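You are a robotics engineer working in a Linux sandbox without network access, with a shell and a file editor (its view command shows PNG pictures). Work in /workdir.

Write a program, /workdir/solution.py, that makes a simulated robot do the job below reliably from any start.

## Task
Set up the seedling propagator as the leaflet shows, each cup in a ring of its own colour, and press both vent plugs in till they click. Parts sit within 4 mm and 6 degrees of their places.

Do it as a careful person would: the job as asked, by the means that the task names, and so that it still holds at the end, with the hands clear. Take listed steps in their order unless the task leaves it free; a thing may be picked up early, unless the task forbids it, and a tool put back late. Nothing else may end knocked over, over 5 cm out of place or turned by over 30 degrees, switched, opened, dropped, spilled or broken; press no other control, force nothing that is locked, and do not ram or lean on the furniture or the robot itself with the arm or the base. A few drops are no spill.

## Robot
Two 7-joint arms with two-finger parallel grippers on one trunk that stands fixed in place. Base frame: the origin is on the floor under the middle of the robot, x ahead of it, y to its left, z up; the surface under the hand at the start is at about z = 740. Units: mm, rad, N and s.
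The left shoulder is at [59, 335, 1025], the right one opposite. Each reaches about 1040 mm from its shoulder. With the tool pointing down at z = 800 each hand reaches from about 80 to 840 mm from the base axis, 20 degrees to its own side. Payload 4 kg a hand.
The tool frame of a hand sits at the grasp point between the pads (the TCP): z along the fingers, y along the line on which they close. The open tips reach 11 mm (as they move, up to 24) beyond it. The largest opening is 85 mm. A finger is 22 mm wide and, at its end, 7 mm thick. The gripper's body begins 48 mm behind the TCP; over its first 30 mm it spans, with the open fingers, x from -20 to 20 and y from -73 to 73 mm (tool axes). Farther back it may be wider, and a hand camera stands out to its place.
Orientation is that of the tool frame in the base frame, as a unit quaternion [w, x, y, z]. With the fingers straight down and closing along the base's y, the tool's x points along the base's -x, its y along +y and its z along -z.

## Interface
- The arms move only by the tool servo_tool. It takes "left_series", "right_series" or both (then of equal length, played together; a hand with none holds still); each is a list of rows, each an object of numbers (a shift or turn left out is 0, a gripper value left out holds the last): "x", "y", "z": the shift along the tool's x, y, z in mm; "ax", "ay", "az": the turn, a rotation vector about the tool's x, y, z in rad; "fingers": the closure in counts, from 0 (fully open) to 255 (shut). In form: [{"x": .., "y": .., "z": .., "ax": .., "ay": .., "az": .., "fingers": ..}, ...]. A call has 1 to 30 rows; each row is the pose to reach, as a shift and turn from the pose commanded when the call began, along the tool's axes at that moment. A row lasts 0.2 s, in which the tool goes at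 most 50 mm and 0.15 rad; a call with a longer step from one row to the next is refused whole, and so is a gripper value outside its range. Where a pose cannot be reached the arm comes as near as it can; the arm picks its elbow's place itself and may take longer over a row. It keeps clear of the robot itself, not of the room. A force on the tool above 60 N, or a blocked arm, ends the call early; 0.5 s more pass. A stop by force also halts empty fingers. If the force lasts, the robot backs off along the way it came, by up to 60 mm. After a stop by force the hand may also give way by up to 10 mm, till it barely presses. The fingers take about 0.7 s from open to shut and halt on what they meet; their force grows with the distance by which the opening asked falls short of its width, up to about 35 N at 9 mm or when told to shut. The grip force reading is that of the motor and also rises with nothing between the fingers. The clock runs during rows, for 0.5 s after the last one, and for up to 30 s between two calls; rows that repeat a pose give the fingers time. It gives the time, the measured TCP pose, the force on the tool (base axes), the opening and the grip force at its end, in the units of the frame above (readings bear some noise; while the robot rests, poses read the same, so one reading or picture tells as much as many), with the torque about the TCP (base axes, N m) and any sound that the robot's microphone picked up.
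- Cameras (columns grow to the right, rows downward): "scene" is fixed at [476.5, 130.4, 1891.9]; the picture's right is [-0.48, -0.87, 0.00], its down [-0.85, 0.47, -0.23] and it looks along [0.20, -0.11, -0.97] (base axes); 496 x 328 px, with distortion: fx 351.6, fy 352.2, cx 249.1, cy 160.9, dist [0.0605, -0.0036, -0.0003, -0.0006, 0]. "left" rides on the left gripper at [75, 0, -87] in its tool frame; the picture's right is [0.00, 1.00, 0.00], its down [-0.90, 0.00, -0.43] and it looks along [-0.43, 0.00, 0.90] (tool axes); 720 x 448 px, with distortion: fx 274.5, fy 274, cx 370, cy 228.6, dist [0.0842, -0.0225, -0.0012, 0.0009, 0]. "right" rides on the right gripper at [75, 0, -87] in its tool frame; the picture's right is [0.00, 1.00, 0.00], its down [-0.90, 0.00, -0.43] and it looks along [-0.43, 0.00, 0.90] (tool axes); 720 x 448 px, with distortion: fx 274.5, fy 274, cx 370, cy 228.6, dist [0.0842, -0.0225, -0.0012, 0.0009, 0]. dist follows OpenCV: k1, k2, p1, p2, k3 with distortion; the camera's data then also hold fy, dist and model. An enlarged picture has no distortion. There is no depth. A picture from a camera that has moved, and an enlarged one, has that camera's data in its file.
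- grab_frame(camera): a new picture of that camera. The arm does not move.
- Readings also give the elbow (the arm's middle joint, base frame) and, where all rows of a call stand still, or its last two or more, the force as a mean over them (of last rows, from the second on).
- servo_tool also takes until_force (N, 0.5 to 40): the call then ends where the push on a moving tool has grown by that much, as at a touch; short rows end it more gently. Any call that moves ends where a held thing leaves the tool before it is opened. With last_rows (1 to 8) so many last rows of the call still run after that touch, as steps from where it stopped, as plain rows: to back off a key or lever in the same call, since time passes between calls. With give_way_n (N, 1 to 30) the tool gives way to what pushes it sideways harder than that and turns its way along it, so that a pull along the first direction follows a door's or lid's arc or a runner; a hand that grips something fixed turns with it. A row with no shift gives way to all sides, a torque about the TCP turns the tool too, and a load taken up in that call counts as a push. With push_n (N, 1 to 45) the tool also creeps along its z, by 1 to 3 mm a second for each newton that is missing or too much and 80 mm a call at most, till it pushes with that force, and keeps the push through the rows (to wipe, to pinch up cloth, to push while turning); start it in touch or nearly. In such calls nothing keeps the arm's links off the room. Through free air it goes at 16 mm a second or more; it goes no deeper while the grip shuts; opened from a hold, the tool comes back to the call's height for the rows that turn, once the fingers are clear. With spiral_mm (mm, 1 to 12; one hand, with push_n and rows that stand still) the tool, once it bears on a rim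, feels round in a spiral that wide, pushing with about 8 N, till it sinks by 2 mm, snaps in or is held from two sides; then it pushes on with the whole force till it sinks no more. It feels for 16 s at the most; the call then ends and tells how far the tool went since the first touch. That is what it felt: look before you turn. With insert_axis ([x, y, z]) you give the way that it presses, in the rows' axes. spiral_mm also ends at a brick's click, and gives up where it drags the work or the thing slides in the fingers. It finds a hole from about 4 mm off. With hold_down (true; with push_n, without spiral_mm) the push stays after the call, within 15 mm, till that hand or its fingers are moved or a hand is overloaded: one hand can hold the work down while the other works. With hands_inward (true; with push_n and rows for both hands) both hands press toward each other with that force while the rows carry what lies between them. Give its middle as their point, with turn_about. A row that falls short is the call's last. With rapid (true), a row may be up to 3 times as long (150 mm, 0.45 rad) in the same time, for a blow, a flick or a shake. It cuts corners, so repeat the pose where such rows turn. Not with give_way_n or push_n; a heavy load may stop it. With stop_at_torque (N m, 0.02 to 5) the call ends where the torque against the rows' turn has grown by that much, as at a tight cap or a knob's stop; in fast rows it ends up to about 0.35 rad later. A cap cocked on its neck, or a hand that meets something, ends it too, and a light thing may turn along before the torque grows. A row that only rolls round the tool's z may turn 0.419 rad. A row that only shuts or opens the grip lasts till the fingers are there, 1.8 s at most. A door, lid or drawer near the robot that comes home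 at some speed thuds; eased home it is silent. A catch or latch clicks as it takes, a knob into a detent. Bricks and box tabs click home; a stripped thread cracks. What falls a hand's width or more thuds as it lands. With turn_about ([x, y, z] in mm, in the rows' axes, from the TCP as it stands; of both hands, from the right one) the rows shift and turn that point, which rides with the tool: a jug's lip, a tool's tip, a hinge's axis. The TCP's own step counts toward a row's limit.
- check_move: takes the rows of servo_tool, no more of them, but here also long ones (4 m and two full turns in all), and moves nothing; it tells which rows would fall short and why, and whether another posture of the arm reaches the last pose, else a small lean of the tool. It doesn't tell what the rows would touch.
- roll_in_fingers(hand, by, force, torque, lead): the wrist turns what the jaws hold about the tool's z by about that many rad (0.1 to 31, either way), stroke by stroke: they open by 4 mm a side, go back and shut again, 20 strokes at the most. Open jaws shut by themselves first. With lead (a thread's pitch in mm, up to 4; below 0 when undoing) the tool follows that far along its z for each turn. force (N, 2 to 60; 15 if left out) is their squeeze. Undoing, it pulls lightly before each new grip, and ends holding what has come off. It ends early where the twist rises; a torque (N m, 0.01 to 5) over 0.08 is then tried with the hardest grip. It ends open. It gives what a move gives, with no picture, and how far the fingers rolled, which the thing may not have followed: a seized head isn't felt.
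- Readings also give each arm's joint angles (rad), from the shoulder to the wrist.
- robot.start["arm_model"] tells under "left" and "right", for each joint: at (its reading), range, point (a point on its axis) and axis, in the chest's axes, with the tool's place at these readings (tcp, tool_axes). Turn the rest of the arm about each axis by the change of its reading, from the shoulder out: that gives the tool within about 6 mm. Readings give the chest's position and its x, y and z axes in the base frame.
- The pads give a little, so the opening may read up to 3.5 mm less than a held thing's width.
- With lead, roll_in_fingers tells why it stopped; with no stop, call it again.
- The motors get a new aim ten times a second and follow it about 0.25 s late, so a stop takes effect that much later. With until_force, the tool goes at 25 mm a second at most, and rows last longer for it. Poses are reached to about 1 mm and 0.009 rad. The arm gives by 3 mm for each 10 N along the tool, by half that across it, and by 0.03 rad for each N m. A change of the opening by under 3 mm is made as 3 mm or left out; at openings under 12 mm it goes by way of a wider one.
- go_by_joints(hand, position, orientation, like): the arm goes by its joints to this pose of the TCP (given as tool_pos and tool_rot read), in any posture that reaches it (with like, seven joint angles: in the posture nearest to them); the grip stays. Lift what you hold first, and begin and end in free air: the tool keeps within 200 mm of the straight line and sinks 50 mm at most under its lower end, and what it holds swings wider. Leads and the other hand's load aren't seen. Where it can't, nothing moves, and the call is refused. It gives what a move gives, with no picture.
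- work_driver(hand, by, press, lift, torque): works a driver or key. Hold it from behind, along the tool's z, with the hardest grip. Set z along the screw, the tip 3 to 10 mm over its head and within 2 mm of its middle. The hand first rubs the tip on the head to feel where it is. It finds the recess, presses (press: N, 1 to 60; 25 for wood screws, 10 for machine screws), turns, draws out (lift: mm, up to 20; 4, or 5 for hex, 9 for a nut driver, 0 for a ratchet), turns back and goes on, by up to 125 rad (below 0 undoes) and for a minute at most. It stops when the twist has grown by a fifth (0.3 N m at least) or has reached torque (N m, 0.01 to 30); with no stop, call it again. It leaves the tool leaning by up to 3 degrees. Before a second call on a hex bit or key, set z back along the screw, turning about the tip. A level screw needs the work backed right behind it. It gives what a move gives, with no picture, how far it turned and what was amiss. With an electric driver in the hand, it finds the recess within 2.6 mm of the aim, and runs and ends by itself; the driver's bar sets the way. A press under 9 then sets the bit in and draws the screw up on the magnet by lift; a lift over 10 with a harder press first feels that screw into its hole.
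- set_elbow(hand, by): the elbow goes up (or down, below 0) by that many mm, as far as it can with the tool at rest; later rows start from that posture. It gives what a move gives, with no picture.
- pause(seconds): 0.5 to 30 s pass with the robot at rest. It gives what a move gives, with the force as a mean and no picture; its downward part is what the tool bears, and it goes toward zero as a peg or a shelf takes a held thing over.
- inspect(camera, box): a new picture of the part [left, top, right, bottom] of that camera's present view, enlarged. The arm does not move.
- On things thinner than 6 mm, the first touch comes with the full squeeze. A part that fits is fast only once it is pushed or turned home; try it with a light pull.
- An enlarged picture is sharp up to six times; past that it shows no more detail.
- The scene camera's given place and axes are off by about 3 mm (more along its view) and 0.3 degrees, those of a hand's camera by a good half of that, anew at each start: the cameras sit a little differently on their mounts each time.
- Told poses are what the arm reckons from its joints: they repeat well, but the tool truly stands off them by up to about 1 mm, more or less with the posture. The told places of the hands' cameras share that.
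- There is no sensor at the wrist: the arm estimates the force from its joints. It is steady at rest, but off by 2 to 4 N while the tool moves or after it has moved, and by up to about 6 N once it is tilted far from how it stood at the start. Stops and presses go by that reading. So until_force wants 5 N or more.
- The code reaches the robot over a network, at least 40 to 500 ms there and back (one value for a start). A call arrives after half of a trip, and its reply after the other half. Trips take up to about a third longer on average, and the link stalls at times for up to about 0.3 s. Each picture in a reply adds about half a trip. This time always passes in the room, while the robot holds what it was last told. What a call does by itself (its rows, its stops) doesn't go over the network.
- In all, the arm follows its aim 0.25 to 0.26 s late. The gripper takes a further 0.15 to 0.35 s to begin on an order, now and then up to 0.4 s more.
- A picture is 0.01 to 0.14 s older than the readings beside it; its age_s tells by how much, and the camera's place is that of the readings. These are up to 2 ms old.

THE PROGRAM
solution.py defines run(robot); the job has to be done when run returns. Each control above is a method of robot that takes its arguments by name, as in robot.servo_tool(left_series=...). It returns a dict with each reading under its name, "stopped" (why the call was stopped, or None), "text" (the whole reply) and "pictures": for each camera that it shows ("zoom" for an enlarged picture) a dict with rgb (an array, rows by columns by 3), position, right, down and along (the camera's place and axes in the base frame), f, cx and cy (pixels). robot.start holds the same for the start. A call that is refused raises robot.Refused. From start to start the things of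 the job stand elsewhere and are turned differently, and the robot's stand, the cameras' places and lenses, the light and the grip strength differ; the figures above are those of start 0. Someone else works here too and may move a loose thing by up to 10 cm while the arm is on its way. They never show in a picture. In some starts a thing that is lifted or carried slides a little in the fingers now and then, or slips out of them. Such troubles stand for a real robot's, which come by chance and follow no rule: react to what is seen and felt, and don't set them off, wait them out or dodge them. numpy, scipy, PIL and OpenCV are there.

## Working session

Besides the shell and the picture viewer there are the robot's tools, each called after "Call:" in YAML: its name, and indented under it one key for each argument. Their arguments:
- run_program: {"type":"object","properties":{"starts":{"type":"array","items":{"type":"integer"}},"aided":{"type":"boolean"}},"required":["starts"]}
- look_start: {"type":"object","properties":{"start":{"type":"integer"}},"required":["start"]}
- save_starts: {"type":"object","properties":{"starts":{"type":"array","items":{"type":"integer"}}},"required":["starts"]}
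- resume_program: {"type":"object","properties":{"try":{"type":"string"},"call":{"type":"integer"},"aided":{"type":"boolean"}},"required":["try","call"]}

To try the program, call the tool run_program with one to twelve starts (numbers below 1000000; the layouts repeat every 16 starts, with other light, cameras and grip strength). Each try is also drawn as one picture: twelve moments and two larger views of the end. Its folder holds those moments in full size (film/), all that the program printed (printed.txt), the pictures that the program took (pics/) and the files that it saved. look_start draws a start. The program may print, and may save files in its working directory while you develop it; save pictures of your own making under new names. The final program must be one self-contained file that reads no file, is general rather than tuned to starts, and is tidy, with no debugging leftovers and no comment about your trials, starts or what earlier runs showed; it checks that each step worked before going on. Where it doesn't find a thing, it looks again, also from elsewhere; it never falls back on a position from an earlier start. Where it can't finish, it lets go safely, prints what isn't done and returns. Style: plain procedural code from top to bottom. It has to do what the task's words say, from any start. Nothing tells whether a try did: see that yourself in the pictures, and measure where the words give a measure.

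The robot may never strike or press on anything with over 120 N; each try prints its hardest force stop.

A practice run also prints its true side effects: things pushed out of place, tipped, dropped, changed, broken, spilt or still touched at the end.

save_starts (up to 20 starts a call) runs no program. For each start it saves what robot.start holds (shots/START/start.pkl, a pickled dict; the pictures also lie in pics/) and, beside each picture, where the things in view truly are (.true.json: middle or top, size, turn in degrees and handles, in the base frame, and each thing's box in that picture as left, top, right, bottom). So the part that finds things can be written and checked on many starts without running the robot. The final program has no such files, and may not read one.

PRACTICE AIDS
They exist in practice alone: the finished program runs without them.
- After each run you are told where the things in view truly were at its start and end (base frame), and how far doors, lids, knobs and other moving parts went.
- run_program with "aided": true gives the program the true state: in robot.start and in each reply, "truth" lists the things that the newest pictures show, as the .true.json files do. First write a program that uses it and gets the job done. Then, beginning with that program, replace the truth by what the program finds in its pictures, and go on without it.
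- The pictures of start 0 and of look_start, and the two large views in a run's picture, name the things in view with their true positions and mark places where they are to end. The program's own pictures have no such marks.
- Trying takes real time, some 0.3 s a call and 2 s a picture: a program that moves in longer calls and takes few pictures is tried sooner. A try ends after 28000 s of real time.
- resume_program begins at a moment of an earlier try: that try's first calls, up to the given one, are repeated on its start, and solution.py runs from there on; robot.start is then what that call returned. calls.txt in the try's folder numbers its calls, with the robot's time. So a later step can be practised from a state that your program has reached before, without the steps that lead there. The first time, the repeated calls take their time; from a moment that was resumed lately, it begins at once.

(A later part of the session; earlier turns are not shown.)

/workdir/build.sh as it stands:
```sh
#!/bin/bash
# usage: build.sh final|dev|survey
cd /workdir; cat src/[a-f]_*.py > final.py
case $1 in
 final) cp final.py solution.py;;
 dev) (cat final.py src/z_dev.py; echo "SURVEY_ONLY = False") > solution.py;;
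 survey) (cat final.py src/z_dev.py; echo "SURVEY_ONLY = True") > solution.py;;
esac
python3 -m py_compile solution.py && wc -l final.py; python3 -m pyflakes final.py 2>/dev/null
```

```bash
cd /workdir; cat src/e_plan.py; cat src/z_dev.py
```

```text
# ---------------------------------------------------------------- planning

# How parts are held: their width there, how high and how far behind their middle the fingertips' lower edge is, the
# openings before and in the grip, the hand's headings from the part's yaw (any, if none) and its tilts, the best first.
# A fallen part is stood up on its foot by a change of the hand's tilt, the lean.
TILTS = (35, 40, 30, 45, 25, 50, 55, 60, 65)
LEG = dict(width=15, low=17, behind=4, wide=38, shut=0, tilts=TILTS)
CUP = dict(width=45, low=35.5, behind=3, wide=63, shut=41, tilts=TILTS)
PLUG = dict(width=26, low=6.5, behind=3, wide=46, shut=0, tilts=TILTS)
DECK = dict(width=50, low=7.5, behind=2, wide=70, shut=0, tilts=TILTS, turns=(90, 270))
DOME = dict(width=60, low=108.5, behind=2, wide=80, shut=0, tilts=TILTS, turns=(90, 270))
GRIPS = {
    'leg': [LEG], 'cup': [CUP], 'plug': [PLUG], 'deck': [DECK], 'dome': [DOME],
    'fallen leg': [dict(LEG, low=2.5, behind=-3, wide=31, turns=(180,), tilts=(60, 65), lean=-97, foot=(-23.8, 11.6)),
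                   dict(LEG, low=2.5, behind=-3, wide=31, turns=(0,), tilts=(-30, -35), lean=97, foot=(-23.8, 11.6))],
    'fallen cup': [dict(CUP, low=12, behind=-4, wide=66, turns=(180,), tilts=(55, 60, 50, 65, 45), lean=-77, foot=(-40.4, 14.1)),
                   dict(CUP, low=12, behind=-4, wide=66, turns=(0,), tilts=(-20, -25, -15, -30, -10), lean=77, foot=(-40.4, 14.1))],
}
# Grips that serve to put a part down elsewhere, turned the way that its own grip needs.
DETOUR_GRIPS = {
    'deck': [DECK, dict(DECK, width=6, behind=6, wide=26, turns=(0, 180))],
    'dome': [DOME, dict(DOME, width=12, behind=6, wide=32, turns=(0, 180))],
    'fallen leg': [dict(LEG, low=2.5, behind=behind, wide=31, turns=(turn,)) for turn, behind in ((0, 3), (180, -1))],
    'fallen cup': [dict(CUP, low=12, behind=behind, wide=66, turns=(turn,)) for turn, behind in ((0, 3), (180, 1))],
}


def gripped(grip, tilt):
    """Where the middle of a gripped part's underside is in the tool frame."""
    edge = (np.copysign(11, -tilt), 0, tip(grip['width']))
    return edge + (grip['behind'], 0, -grip['low']) @ axes(np.array([0, 0, 0, 0, tilt]))


def foot(pose, grip):
    """The point of a gripped part that is set down on its goal."""
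    u, h = grip.get('foot', (0, 0))
    return place(pose, (u, 0), h)


def effort(hand, station, width, solid):
    """How awkward a station is: turned far, near the end of the arm's reach, on the other side, or close to things."""
    line = arm(hand, station)
    near, far = np.linalg.norm(line), np.linalg.norm(line + up(110))
    turn = abs(wrap(station[3] - np.degrees(np.arctan2(line[1], line[0]))))
    across = max(-station[1] * SIDE[hand], 0)
    if far > REACH or near < 300 or turn > 125 or across > 290:
        return np.inf
    gap = gaps(station[:3] + tool_points(width) @ axes(station).T, solid)
    crowded = (0.5 * np.maximum(12 - gap, 0) + 20 * np.maximum(2 - gap, 0)).sum()
    return turn / 30 * (1 + max(400 - near, 0) / 60) + max(far - 680, 0) / 15 + across / 200 + crowded


def easiest(hand, pose, turns, tilt, middle, width, solid):
    """The least effort with which a hand holds a part at a pose, and the station for it."""
    if turns:
        headings = wrap(pose[2] + np.array(turns))
    else:
        headings = np.degrees(np.arctan2(pose[1] - 335 * SIDE[hand], pose[0])) + np.arange(-90, 91, 10)
    stations = [holding(pose, az, tilt, middle) for az in headings]
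    return min(((effort(hand, station, width, solid), station) for station in stations), key=lambda pair: pair[0])


def plans(kind, pose, goal, grips, solid):
    """The ways in which one hand takes a part from a pose to a goal, the easiest first. Those tried in vain count as harder."""
    found = []
    for hand, grip in product(SIDE, grips):
        for rank, tilt in enumerate(grip['tilts']):
            first, take = easiest(hand, pose, grip.get('turns'), tilt, gripped(grip, tilt), grip['wide'], solid)
            if first < 60:
                second, put = easiest(hand, goal, None if 'lean' in grip else grip.get('turns'), tilt + grip.get('lean', 0),
                                      (foot(pose, grip) - take[:3]) @ axes(take), grip['width'] + 8, solid)
                tries = sum(np.abs(take - other).max() < 12 for other in S['tried'])
                found.append(dict(effort=first + second + 0.55 * rank + 2 * tries, hand=hand, grip=grip, take=take, put=put,
                                  goal=goal, outline=(place(pose, underside(kind)) - take[:3]) @ axes(take)))
    return sorted((plan for plan in found if plan['effort'] < 100), key=lambda plan: plan['effort'])


def passable(plan, solid):
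    points = np.vstack([tool_points(plan['grip']['width'])[::3], plan['outline']])
    return route(plan['hand'], plan['take'], plan['put'], points, solid)[0] > 18


def free_spots(kind, near, yaws, solid):
    """Poses on the table with room for a part; those near a place and not turned far from the first yaw come first."""
    spots = [np.r_[place(the('table')['pose'], uv)[:2], yaw, 0]
             for uv in patch(range(-480, 481, 30), range(-270, 91, 30)) for yaw in yaws]
    spots.sort(key=lambda spot: apart(spot, near) / 100 + abs(spot[2] - yaws[0]) / 30)
    return (spot for spot in spots if on_table(place(spot, underside(kind))) and gaps(place(spot, underside(kind)), solid).min() > 30)


def detour(kind, pose, goal, solid):
    """A plan to put a part down on a free spot from which a hand takes it to its goal, or stands it up, with ease."""
    yaws = (180 if kind in FALLEN else goal[2]) + np.array([0, 1, -1, 2, -2, 3, -3, 4, -4]) * (25 if kind in FALLEN else 15)
    pairs = ((first, second) for spot in islice(free_spots(kind, pose, yaws, solid), 1500)
             for first in plans(kind, pose, spot, DETOUR_GRIPS[kind], solid)[:1]
             for second in plans(kind, spot, spot if kind in FALLEN else goal, GRIPS[kind], solid)[:1] if second['effort'] < 7)
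    pairs = sorted(islice(pairs, 100), key=lambda pair: pair[0]['effort'] + pair[1]['effort'])
    return next((first for first, second in pairs[:30] if passable(first, solid) and passable(second, solid)), None)


def plan_for(thing, goal):
    """How to move a part next: to its goal (a fallen one to a free spot, upright) or, if it lies badly, to a better spot first."""
    kind, pose, solid = thing['kind'], thing['pose'], blocks(thing)
    goals = islice(free_spots(FALLEN[kind], pose, (0,), solid), 0, 60, 6) if kind in FALLEN else [goal]
    options = sorted((plan for goal in goals for plan in plans(kind, pose, goal, GRIPS[kind], solid)), key=lambda plan: plan['effort'])
    askew = kind in BIG and pose[3] > 0
    plan = None if askew else next((plan for plan in options[:30] if passable(plan, solid)), None)
    if kind in DETOUR_GRIPS and (plan is None or plan['effort'] > 9):
        other = detour(kind, pose, goal, solid)
        if other and (plan is None or other['effort'] < plan['effort'] + 3):
            return other
    return plan


def candidates(kind):
    """The loose parts of a kind with their slots, in the order in which to take them.

    Fallen ones and those in the base already go first; the others are paired with the slots from right to left.
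    """
    def slots_for(colour):
        return sorted((slot for slot in open_slots(kind) if slot_colour(kind, slot) == colour),
                      key=lambda slot: slot_pose(kind, slot)[1])
    parts = sorted((thing for thing in things(kind) if thing['slot'] is None), key=lambda thing: thing['pose'][1])
    pairs = [(thing, None) for thing in things(*FALLEN) if FALLEN[thing['kind']] == kind]
    pairs += [(part, min(slots_for(part['colour']), key=lambda slot: apart(slot_pose(kind, slot), part['pose'])))
              for part in parts if part['pose'][3] > 2 and slots_for(part['colour'])]
    for slot in open_slots(kind):
        colour = slot_colour(kind, slot)
        fitting = [part for part in parts if part['colour'] == colour]
        if fitting:
            pairs.append((fitting[min(slots_for(colour).index(slot), len(fitting) - 1)], slot))
    return pairs + [(part, open_slots(kind)[0]) for part in parts if not slots_for(part['colour'])]


def choose(kind):
    """The part to move next, its slot (None if it is only to be put down better) and the plan."""
    for thing, slot in candidates(kind):
        goal = None if slot is None else slot_pose(kind, slot)
        plan = plan_for(thing, goal)
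        if plan:
            S['tried'].append(plan['take'])
            return thing, slot if plan['goal'] is goal else None, plan
    raise Mishap('no %s was found within reach' % kind)


# ======== development wrapper (not part of the final program)
import pickle as _pickle, builtins as _bi, time as _time, traceback as _tb
_OUT = open('log.txt', 'w'); _LOG = []; _D = dict(calls=0, truth=[], known={}, t=0, elbow=1e9, rel=None)
np.set_printoptions(precision=1, suppress=True, linewidth=220)
def name(k, c): return c + ' ' + k if c else k
def _log(*a): _bi.print(*a, file=_OUT, flush=True)
def print(*a):
    _log('PRINT', *a); _bi.print('t%.0f' % _D['t'], *a)
class _Stop(BaseException): pass
def _tp(t): return np.array([t['centre'][0], t['centre'][1], t['yaw'], t['foot_top_z'][0] - TABLE])
def _true(kind, pose):
    c = [t for t in _D['truth'] if t['name'].endswith('dome' if kind == 'vent' else 'base' if kind == 'socket' else kind)]
    if not c: return None
    ps = [(_tp(t), t['tilt']) for t in c]
    if kind == 'vent': ps = [(np.r_[place(p, uv)[:2], p[2:]], tl) for p, tl in ps for uv in VENTS]
    if kind == 'socket': ps = [(np.r_[place(p, uv)[:2], p[2:]], tl) for p, tl in ps for uv in SOCKETS]
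    return min(ps, key=lambda p: apart(p[0], pose))
def _err(kind, pose):
    t = _true(kind, pose)
    if t is None: return ''
    e = pose - t[0]; e[2] = 0 if kind in ROUND + ('vent', 'socket') else wrap(e[2], 180)
    return 'err %s tilt %s' % (e, t[1])
def _watch(r):
    if 'truth' not in r: return
    _D['truth'] = r['truth']; load = S.get('load')
    if load and 'left_tool_pos' in r:
        w, x, y, z = r[load['hand'] + '_tool_rot']; R = Rotation.from_quat([x, y, z, w]).as_matrix(); p = np.array(r[load['hand'] + '_tool_pos'])
        c = [t for t in r['truth'] if t['name'].endswith(load['thing']['kind'].split()[-1])]
        if c:
            t = min(c, key=lambda t: np.linalg.norm(t['centre'] - p)); rel = R.T @ (t['centre'] - p)
            if _D['rel'] is not None and (np.linalg.norm(rel - _D['rel'][0]) > 2.5 or abs(t['tilt'] - _D['rel'][1]) > 2):
                _log('SLID', t['name'], r['t'], 'tool frame', rel - _D['rel'][0], 'world', R @ (rel - _D['rel'][0]), 'tilt', t['tilt'], 'at', t['centre'])
            _D['rel'] = (rel, t['tilt'])
    elif not load: _D['rel'] = None
class _Proxy:
    def __init__(s, r): s._r = r; s.start = r.start; s.Refused = r.Refused
    def __getattr__(s, k):
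        def call(**kw):
            _D['calls'] += 1
            if _D['calls'] > 1000: raise _Stop('call cap')
            st = [f.name for f in _tb.extract_stack()[:-1] if not f.name.startswith(('_', '<')) and f.name not in ('servo', 'shoot', 'run')]
            st = [n for n in st if n not in ('assemble', 'advance', 'install')]; st = '/'.join(st[-4:])
            try: r = getattr(s._r, k)(**kw)
            except s.Refused as e:
                _log('REFUSED', st, e); raise
            _watch(r)
            if k == 'grab_frame':
                h = kw['camera']; pic = r['pictures'][h]; d = {a: b for a, b in pic.items() if a != 'rgb'}; p, R = tool(h); sn = stance(h)
                d.update(png=cv2.imencode('.png', pic['rgb'])[1].tobytes(), truth=r.get('truth'), tag=st + ' ' + _D.get('kind', ''), hand=h, p=p, R=R, width=opening(h), az=sn[3], tilt=sn[4], tint=S['tint'].get(h))
                _LOG.append(d); _log('  #%d pic %d %s' % (_D['calls'], len(_LOG) - 1, st))
            elif 't' in r:
                _D['t'] = r['t']; h = kw.get('hand') or ('left' if 'left_series' in kw else 'right')
                extra = [(a, r[a]) for a in r if a not in ('stopped', 'text', 't', 'chest position', 'chest axes', 'truth', 'pictures') and not a.startswith(('left_', 'right_', 'stopped')) and 'allow' not in a]
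                _log('  #%d %.0f %s %s %s F%s w%.1f el%s q%s' % (_D['calls'], r['t'], st, h[0], r[h + '_tool_pos'], r[h + '_ft_force'], r[h + '_gripper_width'], [int(v) for v in r[h + '_elbow']], [round(v, 1) for v in r[h + '_joint angles']]), (r['stopped'] or '')[:110], str(extra)[:220] if extra else '')
                if things('table'): _D['elbow'] = min(_D['elbow'], r['right_elbow'][1] - the('table')['pose'][1] + 612)
            return r
        return call
_fit = fit
def fit(pic, kind, pose, *a):
    m, q = _fit(pic, kind, pose, *a); _log('    fit %s %.2f %s %s' % (kind, m, q, _err(kind, q))); return m, q
_take_stock = take_stock
def take_stock(pics):
    _take_stock(pics)
    _log('STOCK', '; '.join('%s %s %s' % (name(t['kind'], t.get('colour')), t['pose'], t['slot'] if t['slot'] is not None else '%.2f' % t.get('score', 0)) for t in S['things']))
    if SURVEY_ONLY: raise _Stop('survey only')
_plan_for = plan_for
def plan_for(thing, goal):
    t0 = _time.process_time(); _D['kind'] = thing['kind']; p = _plan_for(thing, goal)
    if p is None: _log('PLAN none', thing['kind'], thing['pose'], '%.1fs' % (_time.process_time() - t0)); return p
    _log('PLAN', name(thing['kind'], thing['colour']), thing['pose'], '->', p['goal'], 'effort %.1f' % p['effort'], p['hand'], p['take'][3:], p['put'][3:], p['grip']['width'], '%.1fs' % (_time.process_time() - t0)); return p
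_feel_down = feel_down
def feel_down(hand, station, step, force):
    v = _feel_down(hand, station, step, force); load = S['load']; txt = ''
    if load and _D['truth'] and load['thing']['kind'] in STEPS:
        k = load['thing']['kind']; t = _true(k, load_pose()); c = _true(STEPS[k][0], load_pose())
        if t and c:
            g = min((np.r_[place(c[0], uv)[:2], c[0][2]] for uv in STEPS[k][1]), key=lambda g: apart(g, t[0]))
            txt = '%s true off %s yaw %.0f z %.0f tilt %s' % (k, t[0][:2] - g[:2], 0 if k in ROUND else wrap(t[0][2] - g[2], 180), t[0][3], t[1])
    _log('    FELT%d short %.1f miss %s %s' % (step, v, (stance(hand) - station)[:2], txt)); return v
_examine = examine
def examine(thing, plan):
    ok = _examine(thing, plan); _log('    EXAMINED', ok, thing['kind'], thing['colour'], thing['pose'], '%.2f' % thing['score']); return ok
_run = run
def _brief():
    out = []
    for t in _D['truth']:
        if t['tilt'] > 3: out.append('%s TILT %s at %s' % (t['name'], t['tilt'], t['centre']))
    return out
def run(robot):
    try: _run(_Proxy(robot))
    except _Stop as e: print('STOP', e)
    finally:
        _pickle.dump(_LOG, open('log.pkl', 'wb')); print('calls', _D['calls'], 'elbow-wall', round(_D['elbow']), 'lens', {h[0]: round(float(v), 3) for h, v in S['lens'].items()}, 'cpu', round(_time.process_time()), *_brief())
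```

```bash
cd /workdir; cat src/f_job.py
```

```text
# ---------------------------------------------------------------- the job

# Bringing a part in: how far above and short of its place it is looked at, from how high the hand feels its way down,
# how much too high it is on a rim, and how far aside its seat is sought then.
LANDINGS = {
    'leg': dict(rise=50, back=52, feel=12, rim=3.2, seek=1.8),
    'deck': dict(rise=30, back=60, feel=18, rim=6.5, seek=2.5),
    'cup': dict(rise=95, back=55, feel=40, rim=9.5, seek=4.0),
    'dome': dict(rise=90, back=0, feel=20, rim=4.5, seek=2.0),
    'plug': dict(rise=30, back=40, feel=12, rim=6.0, seek=2.0),
}
HOLES = {'leg': 'socket', 'plug': 'vent'}
SEEK = [(0, 0), (-1, 0), (1, 0), (0, 1), (0, -1), (-1, 1), (1, -1), (-1, -1), (1, 1)]


def viewpoint(hand, station, kind):
    """From where a hand sees what it grips at a station."""
    view = shifted(station, 125, 70) if kind in BIG else shifted(station, 110, 30)
    line = arm(hand, view)
    view[:3] -= line * max(1 - REACH / np.linalg.norm(line), 0)
    return view


def examine(thing, plan):
    """Takes a close look at a loose part and brings its entry up to date; tells whether the plan still suits it."""
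    hand, kind, before = plan['hand'], thing['kind'], thing['pose']
    travel(hand, viewpoint(hand, plan['take'], kind))
    pic = look(hand)
    if kind not in BIG:
        seen = sightings([pic], FALLEN.get(kind, kind), before, 45, thing)
        if not seen or seen[0]['score'] < 0.4:
            raise Mishap('the %s is not where it was' % kind)
        thing.update(seen[0])
    if thing['kind'] not in FALLEN:
        pose = locate(pic, thing['kind'], thing['pose'], 15)
        if pose is None or not shows([pic], thing['kind'], pose):
            raise Mishap('the %s is not where it was' % kind)
        thing.update(pose=pose, colour=own_colour([pic], thing['kind'], pose))
    stray = not S['wary'] and stray_in(pic, before)
    if stray:
        S['wary'] = True
        raise Mishap('a %s has been moved' % stray)
    return thing['kind'] == kind and apart(thing['pose'], before) < 20 and abs(wrap(thing['pose'][2] - before[2])) < 35


def holds(hand, grip):
    return max(grip['width'] - 3.6, grip['shut'] + 1.3) < opening(hand) < grip['width'] + 4


def pick(thing, plan):
    """Grips a part and lifts it a little."""
    hand, grip, kind, pose = plan['hand'], plan['grip'], thing['kind'], thing['pose']
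    az, tilt = plan['take'][3:]
    az += min((wrap(pose[2] + turn - az) for turn in grip.get('turns', ())), key=abs, default=0)
    take = holding(pose, az, tilt, gripped(grip, tilt))
    move(hand, shifted(take, 100), shifted(take, height(kind) - grip['low'] + 8), width=grip['wide'])
    if feel_down(hand, take, 10, 8) > (3 if pose[3] == 0 else 10):
        raise Mishap('something is in the way at the ' + kind)
    match, seen = (1.0, pose) if kind in FALLEN else fit(look(hand), kind, pose)
    if match < CLEAR_MATCH or apart(seen, pose) > 4:
        raise Mishap('the %s is not between the fingers' % kind)
    fingers(hand, grip['shut'])
    if not holds(hand, grip):
        raise Mishap('the %s was not gripped' % kind)
    p, R = tool(hand)
    S['load'] = dict(thing=thing, hand=hand, grip=grip, origin=stance(hand), middle=(foot(pose, grip) - p) @ R, up=R[2],
                     yaw=pose[2] - stance(hand)[3], outline=(place(pose, underside(kind)) - p) @ R,
                     bias=(place(pose) - place(seen)) @ R * (kind in BIG))
    move(hand, shifted(stance(hand), 25), step=13)


def load_pose():
    load = S['load']
    p, R = tool(load['hand'])
    x, y, z = p + R @ load['middle']
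    return np.array([x, y, stance(load['hand'])[3] + load['yaw'], z - TABLE])


def check_load():
    load = S['load']
    if not holds(load['hand'], load['grip']):
        raise Mishap('the %s has slipped out' % load['thing']['kind'])


def measure_load(pic):
    """Measures how the part really sits in the fingers.

    The base is seen from farther off than a big part in the hand. The bias takes out what the camera's own error makes of that.
    """
    load = S['load']
    match, pose = fit(pic, load['thing']['kind'], load_pose(), 7.0)
    if match < CLEAR_MATCH:
        raise Mishap('the %s sits badly in the fingers' % load['thing']['kind'])
    p, R = tool(load['hand'])
    low = load['grip']['low']
    load.update(middle=(place(pose, h=low) - p) @ R - low * load['up'] + load['bias'], yaw=pose[2] - stance(load['hand'])[3])


def load_station(goal, like):
    """The station, turned much like another, at which the part in the hand has a given pose."""
    load = S['load']
    turn = wrap(goal[2] - load['yaw'] - like[3], 180) if load['thing']['kind'] in BIG else 0
    return holding(goal, like[3] + turn, like[4], load['middle'])


def let_go():
    load = S['load']
    load['thing']['pose'], S['load'] = load_pose(), None
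    fingers(load['hand'], load['grip']['width'] + 8)
    move(load['hand'], shifted(stance(load['hand']), 70), step=20)


def put_down(plan):
    """Sets the part in the hand down on the table."""
    hand, station = plan['hand'], load_station(plan['goal'], plan['put'])
    travel(hand, shifted(station, 25))
    check_load()
    feel_down(hand, shifted(station, -4 if 'lean' in plan['grip'] else -1), 4, 5)
    let_go()


def hover(hand, station, kind):
    """Carries the part to near a station, where the camera sees both it and its place."""
    landing, points, solid = LANDINGS[kind], hand_outline(hand), blocks(S['load']['thing'])
    for rise in range(landing['rise'], 130, 8):
        near = shifted(station, rise, landing['back'])
        if clearance(sweep(near, shifted(station, rise), 20) + [near], points, solid) > 9:
            break
    travel(hand, near)
    check_load()


def find_carrier(pic, kind):
    """Measures what a kind of part is set on, and so where the base is."""
    carrier = the(STEPS[kind][0])
    pose = locate(pic, carrier['kind'], carrier['pose'], 110)
    if pose is None:
        raise Mishap('the %s is not where it was' % carrier['kind'])
    set_base(pose)


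def sight_base(plan, kind):
    """Measures the base and checks what is in it while the hand is still empty: a big part will hide it."""
    hand = plan['hand']
    travel(hand, shifted(plan['put'], TABLE + 145 - plan['put'][2], 2 * plan['put'][4] - 15))
    pic = look(hand)
    find_carrier(pic, kind)
    if any(missing([pic], thing) for thing in S['things']):
        raise Mishap('a fitted part is gone')


def aim(hand, kind, slot, like):
    """Brings the part in the hand near its slot and measures both; gives the station that seats it."""
    for attempt in range(3):
        expected = slot_pose(kind, slot)
        hover(hand, load_station(expected, like), kind)
        pic = look(hand)
        measure_load(pic)
        if kind == 'deck':
            hide(pic, place(load_pose(), frame(113, 78), 3))
        find_carrier(pic, kind)
        goal = slot_pose(kind, slot)
        if apart(goal, expected) < 8:
            if kind in BIG and attempt == 0:
                goal = expected if kind == 'deck' else (goal + expected) / 2
            if kind in HOLES:
                goal[:2] = fit(pic, HOLES[kind], np.r_[goal[:3], the(STEPS[kind][0])['pose'][3]], 4.5)[1][:2]
            return load_station(goal, like)
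    raise Mishap('the place for the %s does not keep still' % kind)


def touch_down(hand, station, kind):
    """Sets the part down at a station from a little above; gives how much too high it stays."""
    feel = LANDINGS[kind]['feel']
    lift = station[2] + feel - stance(hand)[2]
    if lift > 3:
        move(hand, shifted(stance(hand), lift), step=10)
    settle(hand, shifted(station, feel))
    check_load()
    return feel_down(hand, shifted(station, -1), 3, 5)


def seek_seat(hand, station, kind):
    """Sets a part down; where it lands too high, tries all round for the deepest spot."""
    landing = LANDINGS[kind]
    spots, heights = [station + np.r_[aside, 0, 0, 0] * landing['seek'] for aside in SEEK], []
    for spot in spots:
        heights.append(touch_down(hand, spot, kind))
        if heights[-1] < landing['rim'] or np.ptp(heights) > 4:
            break
    if heights[-1] > min(heights) + 1:
        touch_down(hand, spots[np.argmin(heights)], kind)


def seat_dome(hand, station):
    """Sets the dome down inside the base's rim. Where it catches it swings toward that side, and is tried the other way."""
    for _ in range(3):
        if touch_down(hand, station, 'dome') < LANDINGS['dome']['rim']:
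            return
        swing = load_pose()[:2] - (station[:3] + axes(station) @ S['load']['middle'])[:2]
        station = station - np.r_[swing / np.linalg.norm(swing), 0, 0, 0] * LANDINGS['dome']['seek']
    raise Mishap('the dome stays on the rim')


def lower(hand, station, kind):
    """Lowers the part onto its seat."""
    move(hand, shifted(station, stance(hand)[2] - station[2]))
    if feel_down(hand, shifted(station, LANDINGS[kind]['feel']), 10, 8) > 8:
        raise Mishap('something is in the way of the ' + kind)
    if kind == 'dome':
        seat_dome(hand, station)
    else:
        seek_seat(hand, station, kind)


def seated(hand, station, kind, slot):
    """Looks at a part that has been let go; gives the picture and the part's pose."""
    travel(hand, viewpoint(hand, station, kind))
    pic = look(hand)
    find_carrier(pic, kind)
    goal = slot_pose(kind, slot)
    pose = locate(pic, kind, goal, 12)
    if pose is None or not shows([pic], kind, pose) or apart(pose, goal) > (6 if kind == 'dome' else 4.5):
        raise Mishap('the %s does not sit in its place' % kind)
    return pic, pose


def press(hand, like, pose):
    """Presses a plug with the shut fingertips, harder and harder till it clicks."""
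    top = holding(pose, *like[3:], gripped(dict(width=0, low=height('plug'), behind=0), like[4]))
    move(hand, shifted(top, 70), shifted(top, 30), width=0)
    move(hand, shifted(top, 6))
    feel_down(hand, shifted(top, -8), 3, 5)
    # A push straight down would shove the base away from the shoulder, as the arm gives.
    line = arm(hand, top) * (1, 1, 0)
    way = up(-1) - 0.33 * line / np.linalg.norm(line)
    way = tool(hand)[1].T @ way / np.linalg.norm(way)
    for force in (20, 27, 33, 39, 45):
        if 'snap' not in S['heard']:
            servo(hand, [dict(z=0.0)] * 10, push_n=force, insert_axis=way.tolist())
    servo(hand, [dict(zip('xyz', (-back * way).tolist())) for back in (10, 20, 32, 45, 55, 55)])


def install(thing, slot, plan):
    """Sets the part in the hand in its slot, and checks it."""
    hand, kind = plan['hand'], thing['kind']
    station = aim(hand, kind, slot, plan['put'])
    S['heard'] = ''
    lower(hand, station, kind)
    let_go()
    pic, pose = seated(hand, station, kind, slot)
    if kind == 'deck':
        S['rings'] = [colour_at([pic], pose, 25.3, 6, uv) for uv in RINGS]
    if kind == 'plug':
        for _ in range(2):
            if 'snap' not in S['heard']:
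                press(hand, station, pose)
                pic, pose = seated(hand, station, kind, slot)
        if 'snap' not in S['heard']:
            raise Mishap('the plug did not click')
    thing.update(slot=slot, pose=slot_pose(kind, slot))


def advance(kind):
    """Takes one part of a kind a step further; tells whether it is fitted now."""
    thing, slot, plan = choose(kind)
    get_ready(plan['hand'])
    if kind in BIG and slot is not None:
        sight_base(plan, kind)
    if not examine(thing, plan) or slot is not None and thing['colour'] != slot_colour(kind, slot):
        return False
    pick(thing, plan)
    if slot is None:
        put_down(plan)
        if thing['kind'] in FALLEN:
            survey()
        return False
    install(thing, slot, plan)
    S.update(wary=False, tried=[])
    return True


def withdraw():
    """Puts back what is held, lets go and lifts the hands clear."""
    load = S['load']
    if load and holds(load['hand'], load['grip']):
        try:
            travel(load['hand'], shifted(load['origin'], 40))
        except (Mishap, S['robot'].Refused) as why:
            print('Setting the part down where it is:', why)
        feel_down(load['hand'], shifted(stance(load['hand']), load['origin'][2] - stance(load['hand'])[2]), 10, 5)
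        let_go()
    S['load'] = None
    for hand in SIDE:
        if stance(hand)[2] < TABLE + 240:
            fingers(hand, min(opening(hand) + 8, 85))
            with suppress(Mishap):
                move(hand, shifted(stance(hand), min(TABLE + 240 - stance(hand)[2], 110)), step=20)


def assemble():
    """Fits the parts in the leaflet's order. After a mishap it surveys the table anew; it gives up when nothing helps."""
    setbacks, lost = 0, True
    for _ in range(60):
        try:
            if lost:
                withdraw()
                survey()
                lost = False
            kind = next((kind for kind in STEPS if open_slots(kind)), None)
            if kind is None or setbacks > 9:
                return
            setbacks = 0 if advance(kind) else setbacks + 1
        except (Mishap, S['robot'].Refused) as why:
            print('Looking again, as', why)
            setbacks, lost = setbacks + 1, True
            if setbacks > 10:
                return


def run(robot):
    S.update(robot=robot, now=robot.start, things=[], tint={}, lens={}, posture={}, load=None, heard='', wary=False, tried=[], surveys=0)
    try:
        for hand in SIDE:
            unfold(hand)
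        assemble()
        withdraw()
        for hand in SIDE:
            park(hand)
    except (Mishap, robot.Refused) as why:
        print('Stopped, as', why)
    undone = ['%d %s(s) not fitted' % (len(open_slots(kind)), kind) for kind in STEPS if open_slots(kind)]
    print('Not done: ' + ', '.join(undone) if undone else 'The propagator is set up.')
```

```bash
cd /workdir; ./build.sh dev; tail -3 solution.py; cat src/st.py | head -60
```

```text
1225 final.py
    finally:
        _pickle.dump(_LOG, open('log.pkl', 'wb')); print('calls', _D['calls'], 'elbow-wall', round(_D['elbow']), 'lens', {h[0]: round(float(v), 3) for h, v in S['lens'].items()}, 'cpu', round(_time.process_time()), *_brief())
SURVEY_ONLY = False
import re,sys,glob,collections,numpy as np
np.set_printoptions(precision=1,suppress=True,linewidth=200)
D=collections.defaultdict(list); diff=collections.defaultdict(list)
for f in sorted(g for a in sys.argv[1:] for g in glob.glob('/workdir/runs/%s*/log.txt'%a)):
    pics=[]; cur=None
    for l in open(f):
        m=re.match(r'  #\d+ pic (\d+) (\S+)',l)
        if m: cur=dict(tag=m[2].split('/')[0],fits={},i=m[1]); 
        if m and pics and cur['tag']=='pick' and pics[-1]['tag']=='pick' and int(pics[-1]['i'])==int(m[1])-1: cur['tag']='at'
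        if m: pics.append(cur)
        m=re.match(r'    fit (\w+) ([\d.]+) \[(.*?)\] ?(?:err \[(.*?)\])?',l)
        if m and (m[1] not in cur['fits'] or float(m[2])>cur['fits'][m[1]][0]): cur['fits'][m[1]]=(float(m[2]),np.array(m[4].split(),float) if m[4] else None)
    sight=None
    for p in pics:
        ks=list(p['fits'])
        for k in ks: D[p['tag'],'+'.join(ks),k].append((p['fits'][k][0],f.split('/')[-2][4:].replace('start','')+'#'+p['i']))
        e={k:v[1] for k,v in p['fits'].items() if v[1] is not None}
        if p['tag']=='sight_base': sight=e.get('base')
        if p['tag']=='aim' and len(e)>1:
            for k in ks[1:]: 
                if k in e and ks[0] in e: diff[ks[0],k].append((e[ks[0]]-e[k])[:3])
            if ks[0] in('deck','dome') and sight is not None: diff[ks[0],'sighted'].append((e[ks[0]]-sight)[:3])
for k in sorted(D):
    v=sorted(D[k]); print(k,len(v),'min %.2f (%s) 2nd %.2f med %.2f'%(*v[0],v[min(1,len(v)-1)][0],v[len(v)//2][0]))
for k,v in diff.items():
    v=np.array(v); print(k,len(v),'mean',v.mean(0),'sd',v.std(0),'max',np.abs(v).max(0))
```

Call:
run_program:
  starts: [127,128,131,137,140,130,133,134]
  aided: true

```text
start 127: the program ran to its end; ended at 672 s after 203 calls; force stops 0; side effects: none; picture: runs/026_start127/film.png
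truly, at the start (base frame, mm): deck leg middle [661.0, 330.0, 762.0], turned 168.0 degrees; deck leg middle [624.0, 85.0, 762.0], turned 66.0 degrees; deck leg middle [646.0, 137.0, 762.0], turned 72.0 degrees; deck leg middle [541.0, 123.0, 762.0], turned 127.0 degrees; cup deck middle [829.0, -325.0, 756.0], turned -88.0 degrees; red seedling cup middle [534.0, -345.0, 782.0], turned -56.0 degrees; white seedling cup middle [626.0, -491.0, 782.0], turned -141.0 degrees; yellow seedling cup middle [671.0, -410.0, 782.0], turned 50.0 degrees; yellow seedling cup middle [610.0, -39.0, 782.0], turned 56.0 degrees; white seedling cup middle [655.0, -245.0, 782.0], turned -103.0 degrees; red seedling cup middle [599.0, -150.0, 782.0], turned -117.0 degrees; clear dome middle [817.0, 305.0, 805.0], turned -90.0 degrees; vent plug middle [539.0, 255.0, 749.0], turned 79.0 degrees; vent plug middle [597.0, -216.0, 749.0], turned -2.0 degrees; propagator base middle [773.0, -45.0, 755.0], turned -90.0 degrees
truly, at the end (base frame, mm): deck leg middle [661.0, 330.0, 762.0], turned 168.0 degrees; deck leg middle [624.0, 85.0, 762.0], turned 66.0 degrees; deck leg middle [646.0, 137.0, 762.0], turned 72.0 degrees; deck leg middle [541.0, 123.0, 762.0], turned 127.0 degrees; cup deck middle [829.0, -325.0, 756.0], turned -88.0 degrees; red seedling cup middle [534.0, -345.0, 782.0], turned -56.0 degrees; white seedling cup middle [626.0, -491.0, 782.0], turned -141.0 degrees; yellow seedling cup middle [671.0, -410.0, 782.0], turned 50.0 degrees; yellow seedling cup middle [610.0, -39.0, 782.0], turned 56.0 degrees; white seedling cup middle [655.0, -245.0, 782.0], turned -103.0 degrees; red seedling cup middle [599.0, -150.0, 782.0], turned -117.0 degrees; clear dome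 middle [817.0, 305.0, 805.0], turned -90.0 degrees; vent plug middle [539.0, 255.0, 749.0], turned 79.0 degrees; vent plug middle [597.0, -216.0, 749.0], turned -2.0 degrees
t76 Looking again, as the fallen leg is not where it was
t141 Looking again, as the fallen leg is not where it was
t229 Looking again, as the fallen leg is not where it was
t292 Looking again, as the fallen leg is not where it was
t352 Looking again, as the fallen leg is not where it was
t417 Looking again, as the fallen leg is not where it was
t484 Looking again, as the fallen leg is not where it was
t546 Looking again, as the fallen leg is not where it was
t616 Looking again, as the fallen leg is not where it was
t672 Not done: 4 leg(s) not fitted, 1 deck(s) not fitted, 6 cup(s) not fitted, 1 dome(s) not fitted, 2 plug(s) not fitted
t672 calls 203 elbow-wall 314 lens {'l': 1.01, 'r': 0.996} cpu 228

start 128: the program ran to its end; ended at 616 s after 334 calls; force stops 0; side effects: none; picture: runs/026_start128/film.png
truly, at the start (base frame, mm): deck leg middle [535.0, -5.0, 762.0], turned -88.0 degrees; deck leg middle [555.0, 201.0, 762.0], turned -133.0 degrees; deck leg middle [564.0, 299.0, 762.0], turned -104.0 degrees; deck leg middle [572.0, 421.0, 762.0], turned -180.0 degrees; cup deck middle [803.0, -324.0, 756.0], turned -87.0 degrees; red seedling cup middle [597.0, -274.0, 782.0], turned -106.0 degrees; white seedling cup middle [605.0, -71.0, 782.0], turned -7.0 degrees; yellow seedling cup middle [654.0, -455.0, 782.0], turned -37.0 degrees; yellow seedling cup middle [616.0, 3.0, 782.0], turned 62.0 degrees; white seedling cup middle [608.0, -201.0, 782.0], turned 110.0 degrees; red seedling cup middle [647.0, -350.0, 782.0], turned 90.0 degrees; clear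 dome middle [763.0, 273.0, 805.0], turned -96.0 degrees; vent plug middle [541.0, -169.0, 749.0], turned 12.0 degrees; vent plug middle [570.0, 104.0, 749.0], turned 96.0 degrees; propagator base middle [773.0, -45.0, 755.0], turned -90.0 degrees
truly, at the end (base frame, mm): deck leg middle [708.0, -147.0, 766.0], turned -125.0 degrees; deck leg middle [834.0, -145.0, 766.0], turned 141.0 degrees; deck leg middle [833.0, 53.0, 766.0], turned -107.0 degrees; deck leg middle [706.0, 52.0, 766.0], turned 179.0 degrees; cup deck middle [771.0, -46.0, 794.0], turned -90.0 degrees; red seedling cup middle [812.0, 19.0, 791.0], turned -172.0 degrees; white seedling cup middle [812.0, -46.0, 791.0], turned -31.0 degrees; yellow seedling cup middle [813.0, -112.0, 791.0], turned 39.0 degrees; yellow seedling cup middle [729.0, 19.0, 791.0], turned 47.0 degrees; white seedling cup middle [729.0, -46.0, 791.0], turned 120.0 degrees; red seedling cup middle [729.0, -113.0, 791.0], turned 138.0 degrees; clear dome middle [768.0, -47.0, 823.0], turned -90.0 degrees; vent plug middle [769.0, -122.0, 874.0], turned 11.0 degrees; vent plug middle [768.0, 28.0, 874.0], turned 97.0 degrees
t615 The propagator is set up.
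t615 calls 334 elbow-wall 139 lens {'l': 1.006, 'r': 1.005} cpu 65

start 131: the program ran to its end; ended at 725 s after 368 calls; force stops 0; side effects: none; picture: runs/026_start131/film.png
truly, at the start (base frame, mm): deck leg middle [634.0, 153.0, 762.0], turned -123.0 degrees; deck leg middle [602.0, 363.0, 762.0], turned 19.0 degrees; deck leg middle [647.0, 340.0, 762.0], turned 30.0 degrees; deck leg middle [503.0, 172.0, 762.0], turned -98.0 degrees; cup deck middle [871.0, -390.0, 756.0], turned 46.0 degrees; red seedling cup middle [572.0, -3.0, 782.0], turned -105.0 degrees; white seedling cup middle [563.0, -257.0, 782.0], turned 75.0 degrees; yellow seedling cup middle [619.0, -374.0, 782.0], turned -63.0 degrees; yellow seedling cup middle [736.0, -201.0, 782.0], turned 159.0 degrees; white seedling cup middle [633.0, -82.0, 782.0], turned 90.0 degrees; red seedling cup middle [652.0, -193.0, 782.0], turned -27.0 degrees; clear dome middle [790.0, 328.0, 805.0], turned -87.0 degrees; vent plug middle [565.0, 122.0, 749.0], turned -17.0 degrees; vent plug middle [576.0, -125.0, 749.0], turned -119.0 degrees; propagator base middle [773.0, 5.0, 755.0], turned -90.0 degrees
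truly, at the end (base frame, mm): deck leg middle [838.0, -93.0, 766.0], turned -153.0 degrees; deck leg middle [710.0, 104.0, 766.0], turned 29.0 degrees; deck leg middle [836.0, 105.0, 766.0], turned 36.0 degrees; deck leg middle [712.0, -93.0, 766.0], turned -100.0 degrees; cup deck middle [775.0, 6.0, 794.0], turned 90.0 degrees; red seedling cup middle [816.0, 73.0, 791.0], turned -145.0 degrees; white seedling cup middle [733.0, 6.0, 791.0], turned 110.0 degrees; yellow seedling cup middle [817.0, -59.0, 791.0], turned 11.0 degrees; yellow seedling cup middle [733.0, 72.0, 791.0], turned 137.0 degrees; white seedling cup middle [816.0, 6.0, 791.0], turned 72.0 degrees; red seedling cup middle [733.0, -61.0, 791.0], turned 13.0 degrees; clear dome middle [772.0, 5.0, 823.0], turned -89.0 degrees; vent plug middle [771.0, 80.0, 874.0], turned -13.0 degrees; vent plug middle [772.0, -70.0, 874.0], turned -121.0 degrees
t421 Looking again, as the cup is not between the fingers
t725 The propagator is set up.
t725 calls 368 elbow-wall 160 lens {'l': 0.995, 'r': 0.989} cpu 82

start 137: the program ran to its end; ended at 583 s after 315 calls; force stops 0; side effects: none; picture: runs/026_start137/film.png
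truly, at the start (base frame, mm): deck leg middle [671.0, 174.0, 762.0], turned 106.0 degrees; deck leg middle [679.0, 300.0, 762.0], turned 83.0 degrees; deck leg middle [632.0, 215.0, 762.0], turned -4.0 degrees; deck leg middle [582.0, 97.0, 762.0], turned -132.0 degrees; cup deck middle [872.0, -285.0, 756.0], turned -102.0 degrees; red seedling cup middle [716.0, -384.0, 782.0], turned -55.0 degrees; white seedling cup middle [651.0, 87.0, 782.0], turned -62.0 degrees; yellow seedling cup middle [608.0, -384.0, 782.0], turned 7.0 degrees; yellow seedling cup middle [715.0, -263.0, 782.0], turned -38.0 degrees; white seedling cup middle [615.0, -245.0, 782.0], turned -89.0 degrees; red seedling cup middle [641.0, -50.0, 782.0], turned -178.0 degrees; clear dome middle [835.0, 325.0, 805.0], turned 75.0 degrees; vent plug middle [604.0, 12.0, 749.0], turned -16.0 degrees; vent plug middle [674.0, -166.0, 749.0], turned 166.0 degrees
truly, at the end (base frame, mm): deck leg middle [885.0, -94.0, 766.0], turned 76.0 degrees; deck leg middle [759.0, 104.0, 766.0], turned 99.0 degrees; deck leg middle [885.0, 104.0, 766.0], turned 0.0 degrees; deck leg middle [759.0, -94.0, 766.0], turned -119.0 degrees; cup deck middle [822.0, 5.0, 794.0], turned -90.0 degrees; red seedling cup middle [780.0, -61.0, 791.0], turned -2.0 degrees; white seedling cup middle [864.0, 5.0, 791.0], turned -40.0 degrees; yellow seedling cup middle [864.0, -61.0, 791.0], turned 58.0 degrees; yellow seedling cup middle [780.0, 72.0, 791.0], turned -32.0 degrees; white seedling cup middle [780.0, 5.0, 791.0], turned -76.0 degrees; red seedling cup middle [865.0, 71.0, 791.0], turned 168.0 degrees; clear dome middle [822.0, 7.0, 823.0], turned 90.0 degrees; vent plug middle [822.0, 82.0, 874.0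], turned -6.0 degrees; vent plug middle [822.0, -68.0, 874.0], turned 170.0 degrees
t583 The propagator is set up.
t583 calls 315 elbow-wall 134 lens {'l': 0.983, 'r': 1.007} cpu 64

start 140: the program ran to its end; ended at 900 s after 413 calls; force stops 0; side effects: none; picture: runs/026_start140/film.png
truly, at the start (base frame, mm): deck leg middle [531.0, -295.0, 762.0], turned 166.0 degrees; deck leg middle [547.0, 242.0, 762.0], turned 11.0 degrees; deck leg middle [599.0, 127.0, 762.0], turned 166.0 degrees; deck leg middle [624.0, 308.0, 762.0], turned 117.0 degrees; cup deck middle [813.0, -420.0, 756.0], turned -90.0 degrees; red seedling cup middle [615.0, -364.0, 782.0], turned -13.0 degrees; white seedling cup middle [544.0, -585.0, 782.0], turned -84.0 degrees; yellow seedling cup middle [677.0, -562.0, 782.0], turned -57.0 degrees; yellow seedling cup middle [627.0, -469.0, 782.0], turned 6.0 degrees; white seedling cup middle [627.0, -279.0, 782.0], turned -143.0 degrees; red seedling cup middle [533.0, -367.0, 782.0], turned 147.0 degrees; clear dome middle [805.0, 226.0, 805.0], turned -95.0 degrees; vent plug middle [563.0, -208.0, 749.0], turned 114.0 degrees; vent plug middle [610.0, 31.0, 749.0], turned 82.0 degrees; propagator base middle [773.0, -145.0, 755.0], turned -90.0 degrees
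truly, at the end (base frame, mm): deck leg middle [837.0, -243.0, 766.0], turned 170.0 degrees; deck leg middle [836.0, -46.0, 766.0], turned 15.0 degrees; deck leg middle [711.0, -244.0, 766.0], turned 137.0 degrees; deck leg middle [710.0, -46.0, 766.0], turned -116.0 degrees; cup deck middle [774.0, -144.0, 794.0], turned -90.0 degrees; red seedling cup middle [817.0, -77.0, 791.0], turned -44.0 degrees; white seedling cup middle [817.0, -143.0, 791.0], turned -56.0 degrees; yellow seedling cup middle [816.0, -209.0, 791.0], turned 40.0 degrees; yellow seedling cup middle [732.0, -77.0, 791.0], turned -27.0 degrees; white seedling cup middle [733.0, -144.0, 791.0], turned -134.0 degrees; red seedling cup middle [733.0, -210.0, 791.0], turned -160.0 degrees; clear dome middle [774.0, -144.0, 823.0], turned -90.0 degrees; vent plug middle [774.0, -219.0, 874.0], turned 110.0 degrees; vent plug middle [774.0, -69.0, 874.0], turned 81.0 degrees
t144 Looking again, as the left hand did not get through: stopped in row 12 (left hand): the held thing left the tool; the commanded pose is now the measured one
t207 Looking again, as something is in the way at the fallen leg
t281 Looking again, as something is in the way at the fallen leg
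t900 The propagator is set up.
t900 calls 413 elbow-wall 267 lens {'l': 1.009, 'r': 0.991} cpu 183

start 130: the program ran to its end; ended at 651 s after 386 calls; force stops 0; side effects: none; picture: runs/026_start130/film.png
truly, at the start (base frame, mm): deck leg middle [642.0, 162.0, 762.0], turned 152.0 degrees; deck leg middle [596.0, 456.0, 762.0], turned 114.0 degrees; deck leg middle [624.0, 279.0, 762.0], turned 155.0 degrees; deck leg middle [595.0, 112.0, 762.0], turned -45.0 degrees; cup deck middle [913.0, -286.0, 756.0], turned -113.0 degrees; red seedling cup middle [713.0, -363.0, 782.0], turned -168.0 degrees; white seedling cup middle [630.0, -413.0, 782.0], turned -12.0 degrees; yellow seedling cup middle [563.0, -160.0, 782.0], turned 131.0 degrees; yellow seedling cup middle [581.0, -272.0, 782.0], turned -172.0 degrees; white seedling cup middle [630.0, -41.0, 782.0], turned -164.0 degrees; red seedling cup middle [722.0, -203.0, 782.0], turned 122.0 degrees; clear dome middle [764.0, 322.0, 805.0], turned -91.0 degrees; vent plug middle [538.0, 236.0, 749.0], turned 80.0 degrees; vent plug middle [569.0, -21.0, 749.0], turned 16.0 degrees; propagator base middle [773.0, 5.0, 755.0], turned -90.0 degrees
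truly, at the end (base frame, mm): deck leg middle [832.0, -92.0, 766.0], turned 129.0 degrees; deck leg middle [706.0, 106.0, 766.0], turned 101.0 degrees; deck leg middle [832.0, 106.0, 766.0], turned 158.0 degrees; deck leg middle [707.0, -92.0, 766.0], turned -37.0 degrees; cup deck middle [770.0, 8.0, 794.0], turned -90.0 degrees; red seedling cup middle [727.0, -59.0, 791.0], turned -115.0 degrees; white seedling cup middle [727.0, 8.0, 791.0], turned 20.0 degrees; yellow seedling cup middle [728.0, 74.0, 791.0], turned 121.0 degrees; yellow seedling cup middle [812.0, -59.0, 791.0], turned -110.0 degrees; white seedling cup middle [811.0, 8.0, 791.0], turned 173.0 degrees; red seedling cup middle [812.0, 74.0, 791.0], turned 91.0 degrees; clear dome middle [768.0, 7.0, 823.0], turned -90.0 degrees; vent plug middle [768.0, 82.0, 874.0], turned 72.0 degrees; vent plug middle [768.0, -68.0, 874.0], turned 8.0 degrees
t651 The propagator is set up.
t651 calls 386 elbow-wall 86 lens {'l': 1.001, 'r': 0.997} cpu 65

start 133: the program ran to its end; ended at 634 s after 361 calls; force stops 0; side effects: none; picture: runs/026_start133/film.png
truly, at the start (base frame, mm): deck leg middle [573.0, 32.0, 762.0], turned -1.0 degrees; deck leg middle [604.0, 313.0, 762.0], turned -76.0 degrees; deck leg middle [687.0, 441.0, 762.0], turned 138.0 degrees; deck leg middle [628.0, 239.0, 762.0], turned -123.0 degrees; cup deck middle [812.0, -338.0, 756.0], turned -86.0 degrees; red seedling cup middle [652.0, -226.0, 782.0], turned -88.0 degrees; white seedling cup middle [669.0, -303.0, 782.0], turned -144.0 degrees; yellow seedling cup middle [538.0, -261.0, 782.0], turned -127.0 degrees; yellow seedling cup middle [601.0, -458.0, 782.0], turned 156.0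 degrees; white seedling cup middle [529.0, -362.0, 782.0], turned 27.0 degrees; red seedling cup middle [606.0, -83.0, 782.0], turned -125.0 degrees; clear dome middle [939.0, 301.0, 805.0], turned -172.0 degrees; vent plug middle [577.0, -181.0, 749.0], turned 75.0 degrees; vent plug middle [712.0, 142.0, 749.0], turned 143.0 degrees; propagator base middle [773.0, -45.0, 755.0], turned -90.0 degrees
truly, at the end (base frame, mm): deck leg middle [832.0, -143.0, 766.0], turned -21.0 degrees; deck leg middle [833.0, 55.0, 766.0], turned -63.0 degrees; deck leg middle [707.0, 56.0, 766.0], turned 137.0 degrees; deck leg middle [705.0, -142.0, 766.0], turned -129.0 degrees; cup deck middle [770.0, -43.0, 794.0], turned -91.0 degrees; red seedling cup middle [727.0, -109.0, 791.0], turned -50.0 degrees; white seedling cup middle [812.0, -43.0, 791.0], turned -168.0 degrees; yellow seedling cup middle [729.0, 24.0, 791.0], turned -122.0 degrees; yellow seedling cup middle [811.0, -109.0, 791.0], turned -127.0 degrees; white seedling cup middle [729.0, -42.0, 791.0], turned 52.0 degrees; red seedling cup middle [813.0, 23.0, 791.0], turned -161.0 degrees; clear dome middle [771.0, -43.0, 823.0], turned 90.0 degrees; vent plug middle [771.0, -118.0, 874.0], turned 75.0 degrees; vent plug middle [771.0, 32.0, 874.0], turned 147.0 degrees
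t634 The propagator is set up.
t634 calls 361 elbow-wall 174 lens {'l': 1.006, 'r': 1.002} cpu 73

start 134: the program ran to its end; ended at 878 s after 410 calls; force stops 0; side effects: none; picture: runs/026_start134/film.png
truly, at the start (base frame, mm): deck leg middle [715.0, 264.0, 762.0], turned -85.0 degrees; deck leg middle [685.0, 101.0, 762.0], turned -65.0 degrees; deck leg middle [731.0, 87.0, 762.0], turned -111.0 degrees; deck leg middle [537.0, 213.0, 762.0], turned 68.0 degrees; cup deck middle [917.0, -500.0, 756.0], turned -85.0 degrees; red seedling cup middle [717.0, -332.0, 782.0], turned 148.0 degrees; white seedling cup middle [592.0, -333.0, 782.0], turned 178.0 degrees; yellow seedling cup middle [676.0, -635.0, 782.0], turned -151.0 degrees; yellow seedling cup middle [607.0, -431.0, 782.0], turned 65.0 degrees; white seedling cup middle [604.0, -118.0, 782.0], turned 15.0 degrees; red seedling cup middle [723.0, -440.0, 782.0], turned -106.0 degrees; clear dome middle [908.0, 230.0, 805.0], turned -178.0 degrees; vent plug middle [636.0, -51.0, 749.0], turned 117.0 degrees; vent plug middle [647.0, -213.0, 749.0], turned -108.0 degrees
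truly, at the end (base frame, mm): deck leg middle [730.0, -44.0, 766.0], turned -57.0 degrees; deck leg middle [730.0, -243.0, 766.0], turned -79.0 degrees; deck leg middle [856.0, -242.0, 766.0], turned -124.0 degrees; deck leg middle [856.0, -44.0, 766.0], turned 33.0 degrees; cup deck middle [794.0, -143.0, 794.0], turned -90.0 degrees; red seedling cup middle [835.0, -77.0, 791.0], turned -156.0 degrees; white seedling cup middle [836.0, -143.0, 791.0], turned 33.0 degrees; yellow seedling cup middle [835.0, -208.0, 791.0], turned 106.0 degrees; yellow seedling cup middle [751.0, -76.0, 791.0], turned -110.0 degrees; white seedling cup middle [751.0, -141.0, 791.0], turned 102.0 degrees; red seedling cup middle [752.0, -209.0, 791.0], turned -92.0 degrees; clear dome middle [793.0, -144.0, 823.0], turned 90.0 degrees; vent plug middle [793.0, -69.0, 874.0], turned 102.0 degrees; vent plug middle [793.0, -219.0, 874.0], turned -111.0 degrees
t578 Looking again, as the dome stays on the rim
t652 Looking again, as the cup is not between the fingers
t878 The propagator is set up.
t878 calls 410 elbow-wall 150 lens {'l': 1.003, 'r': 0.996} cpu 108
```

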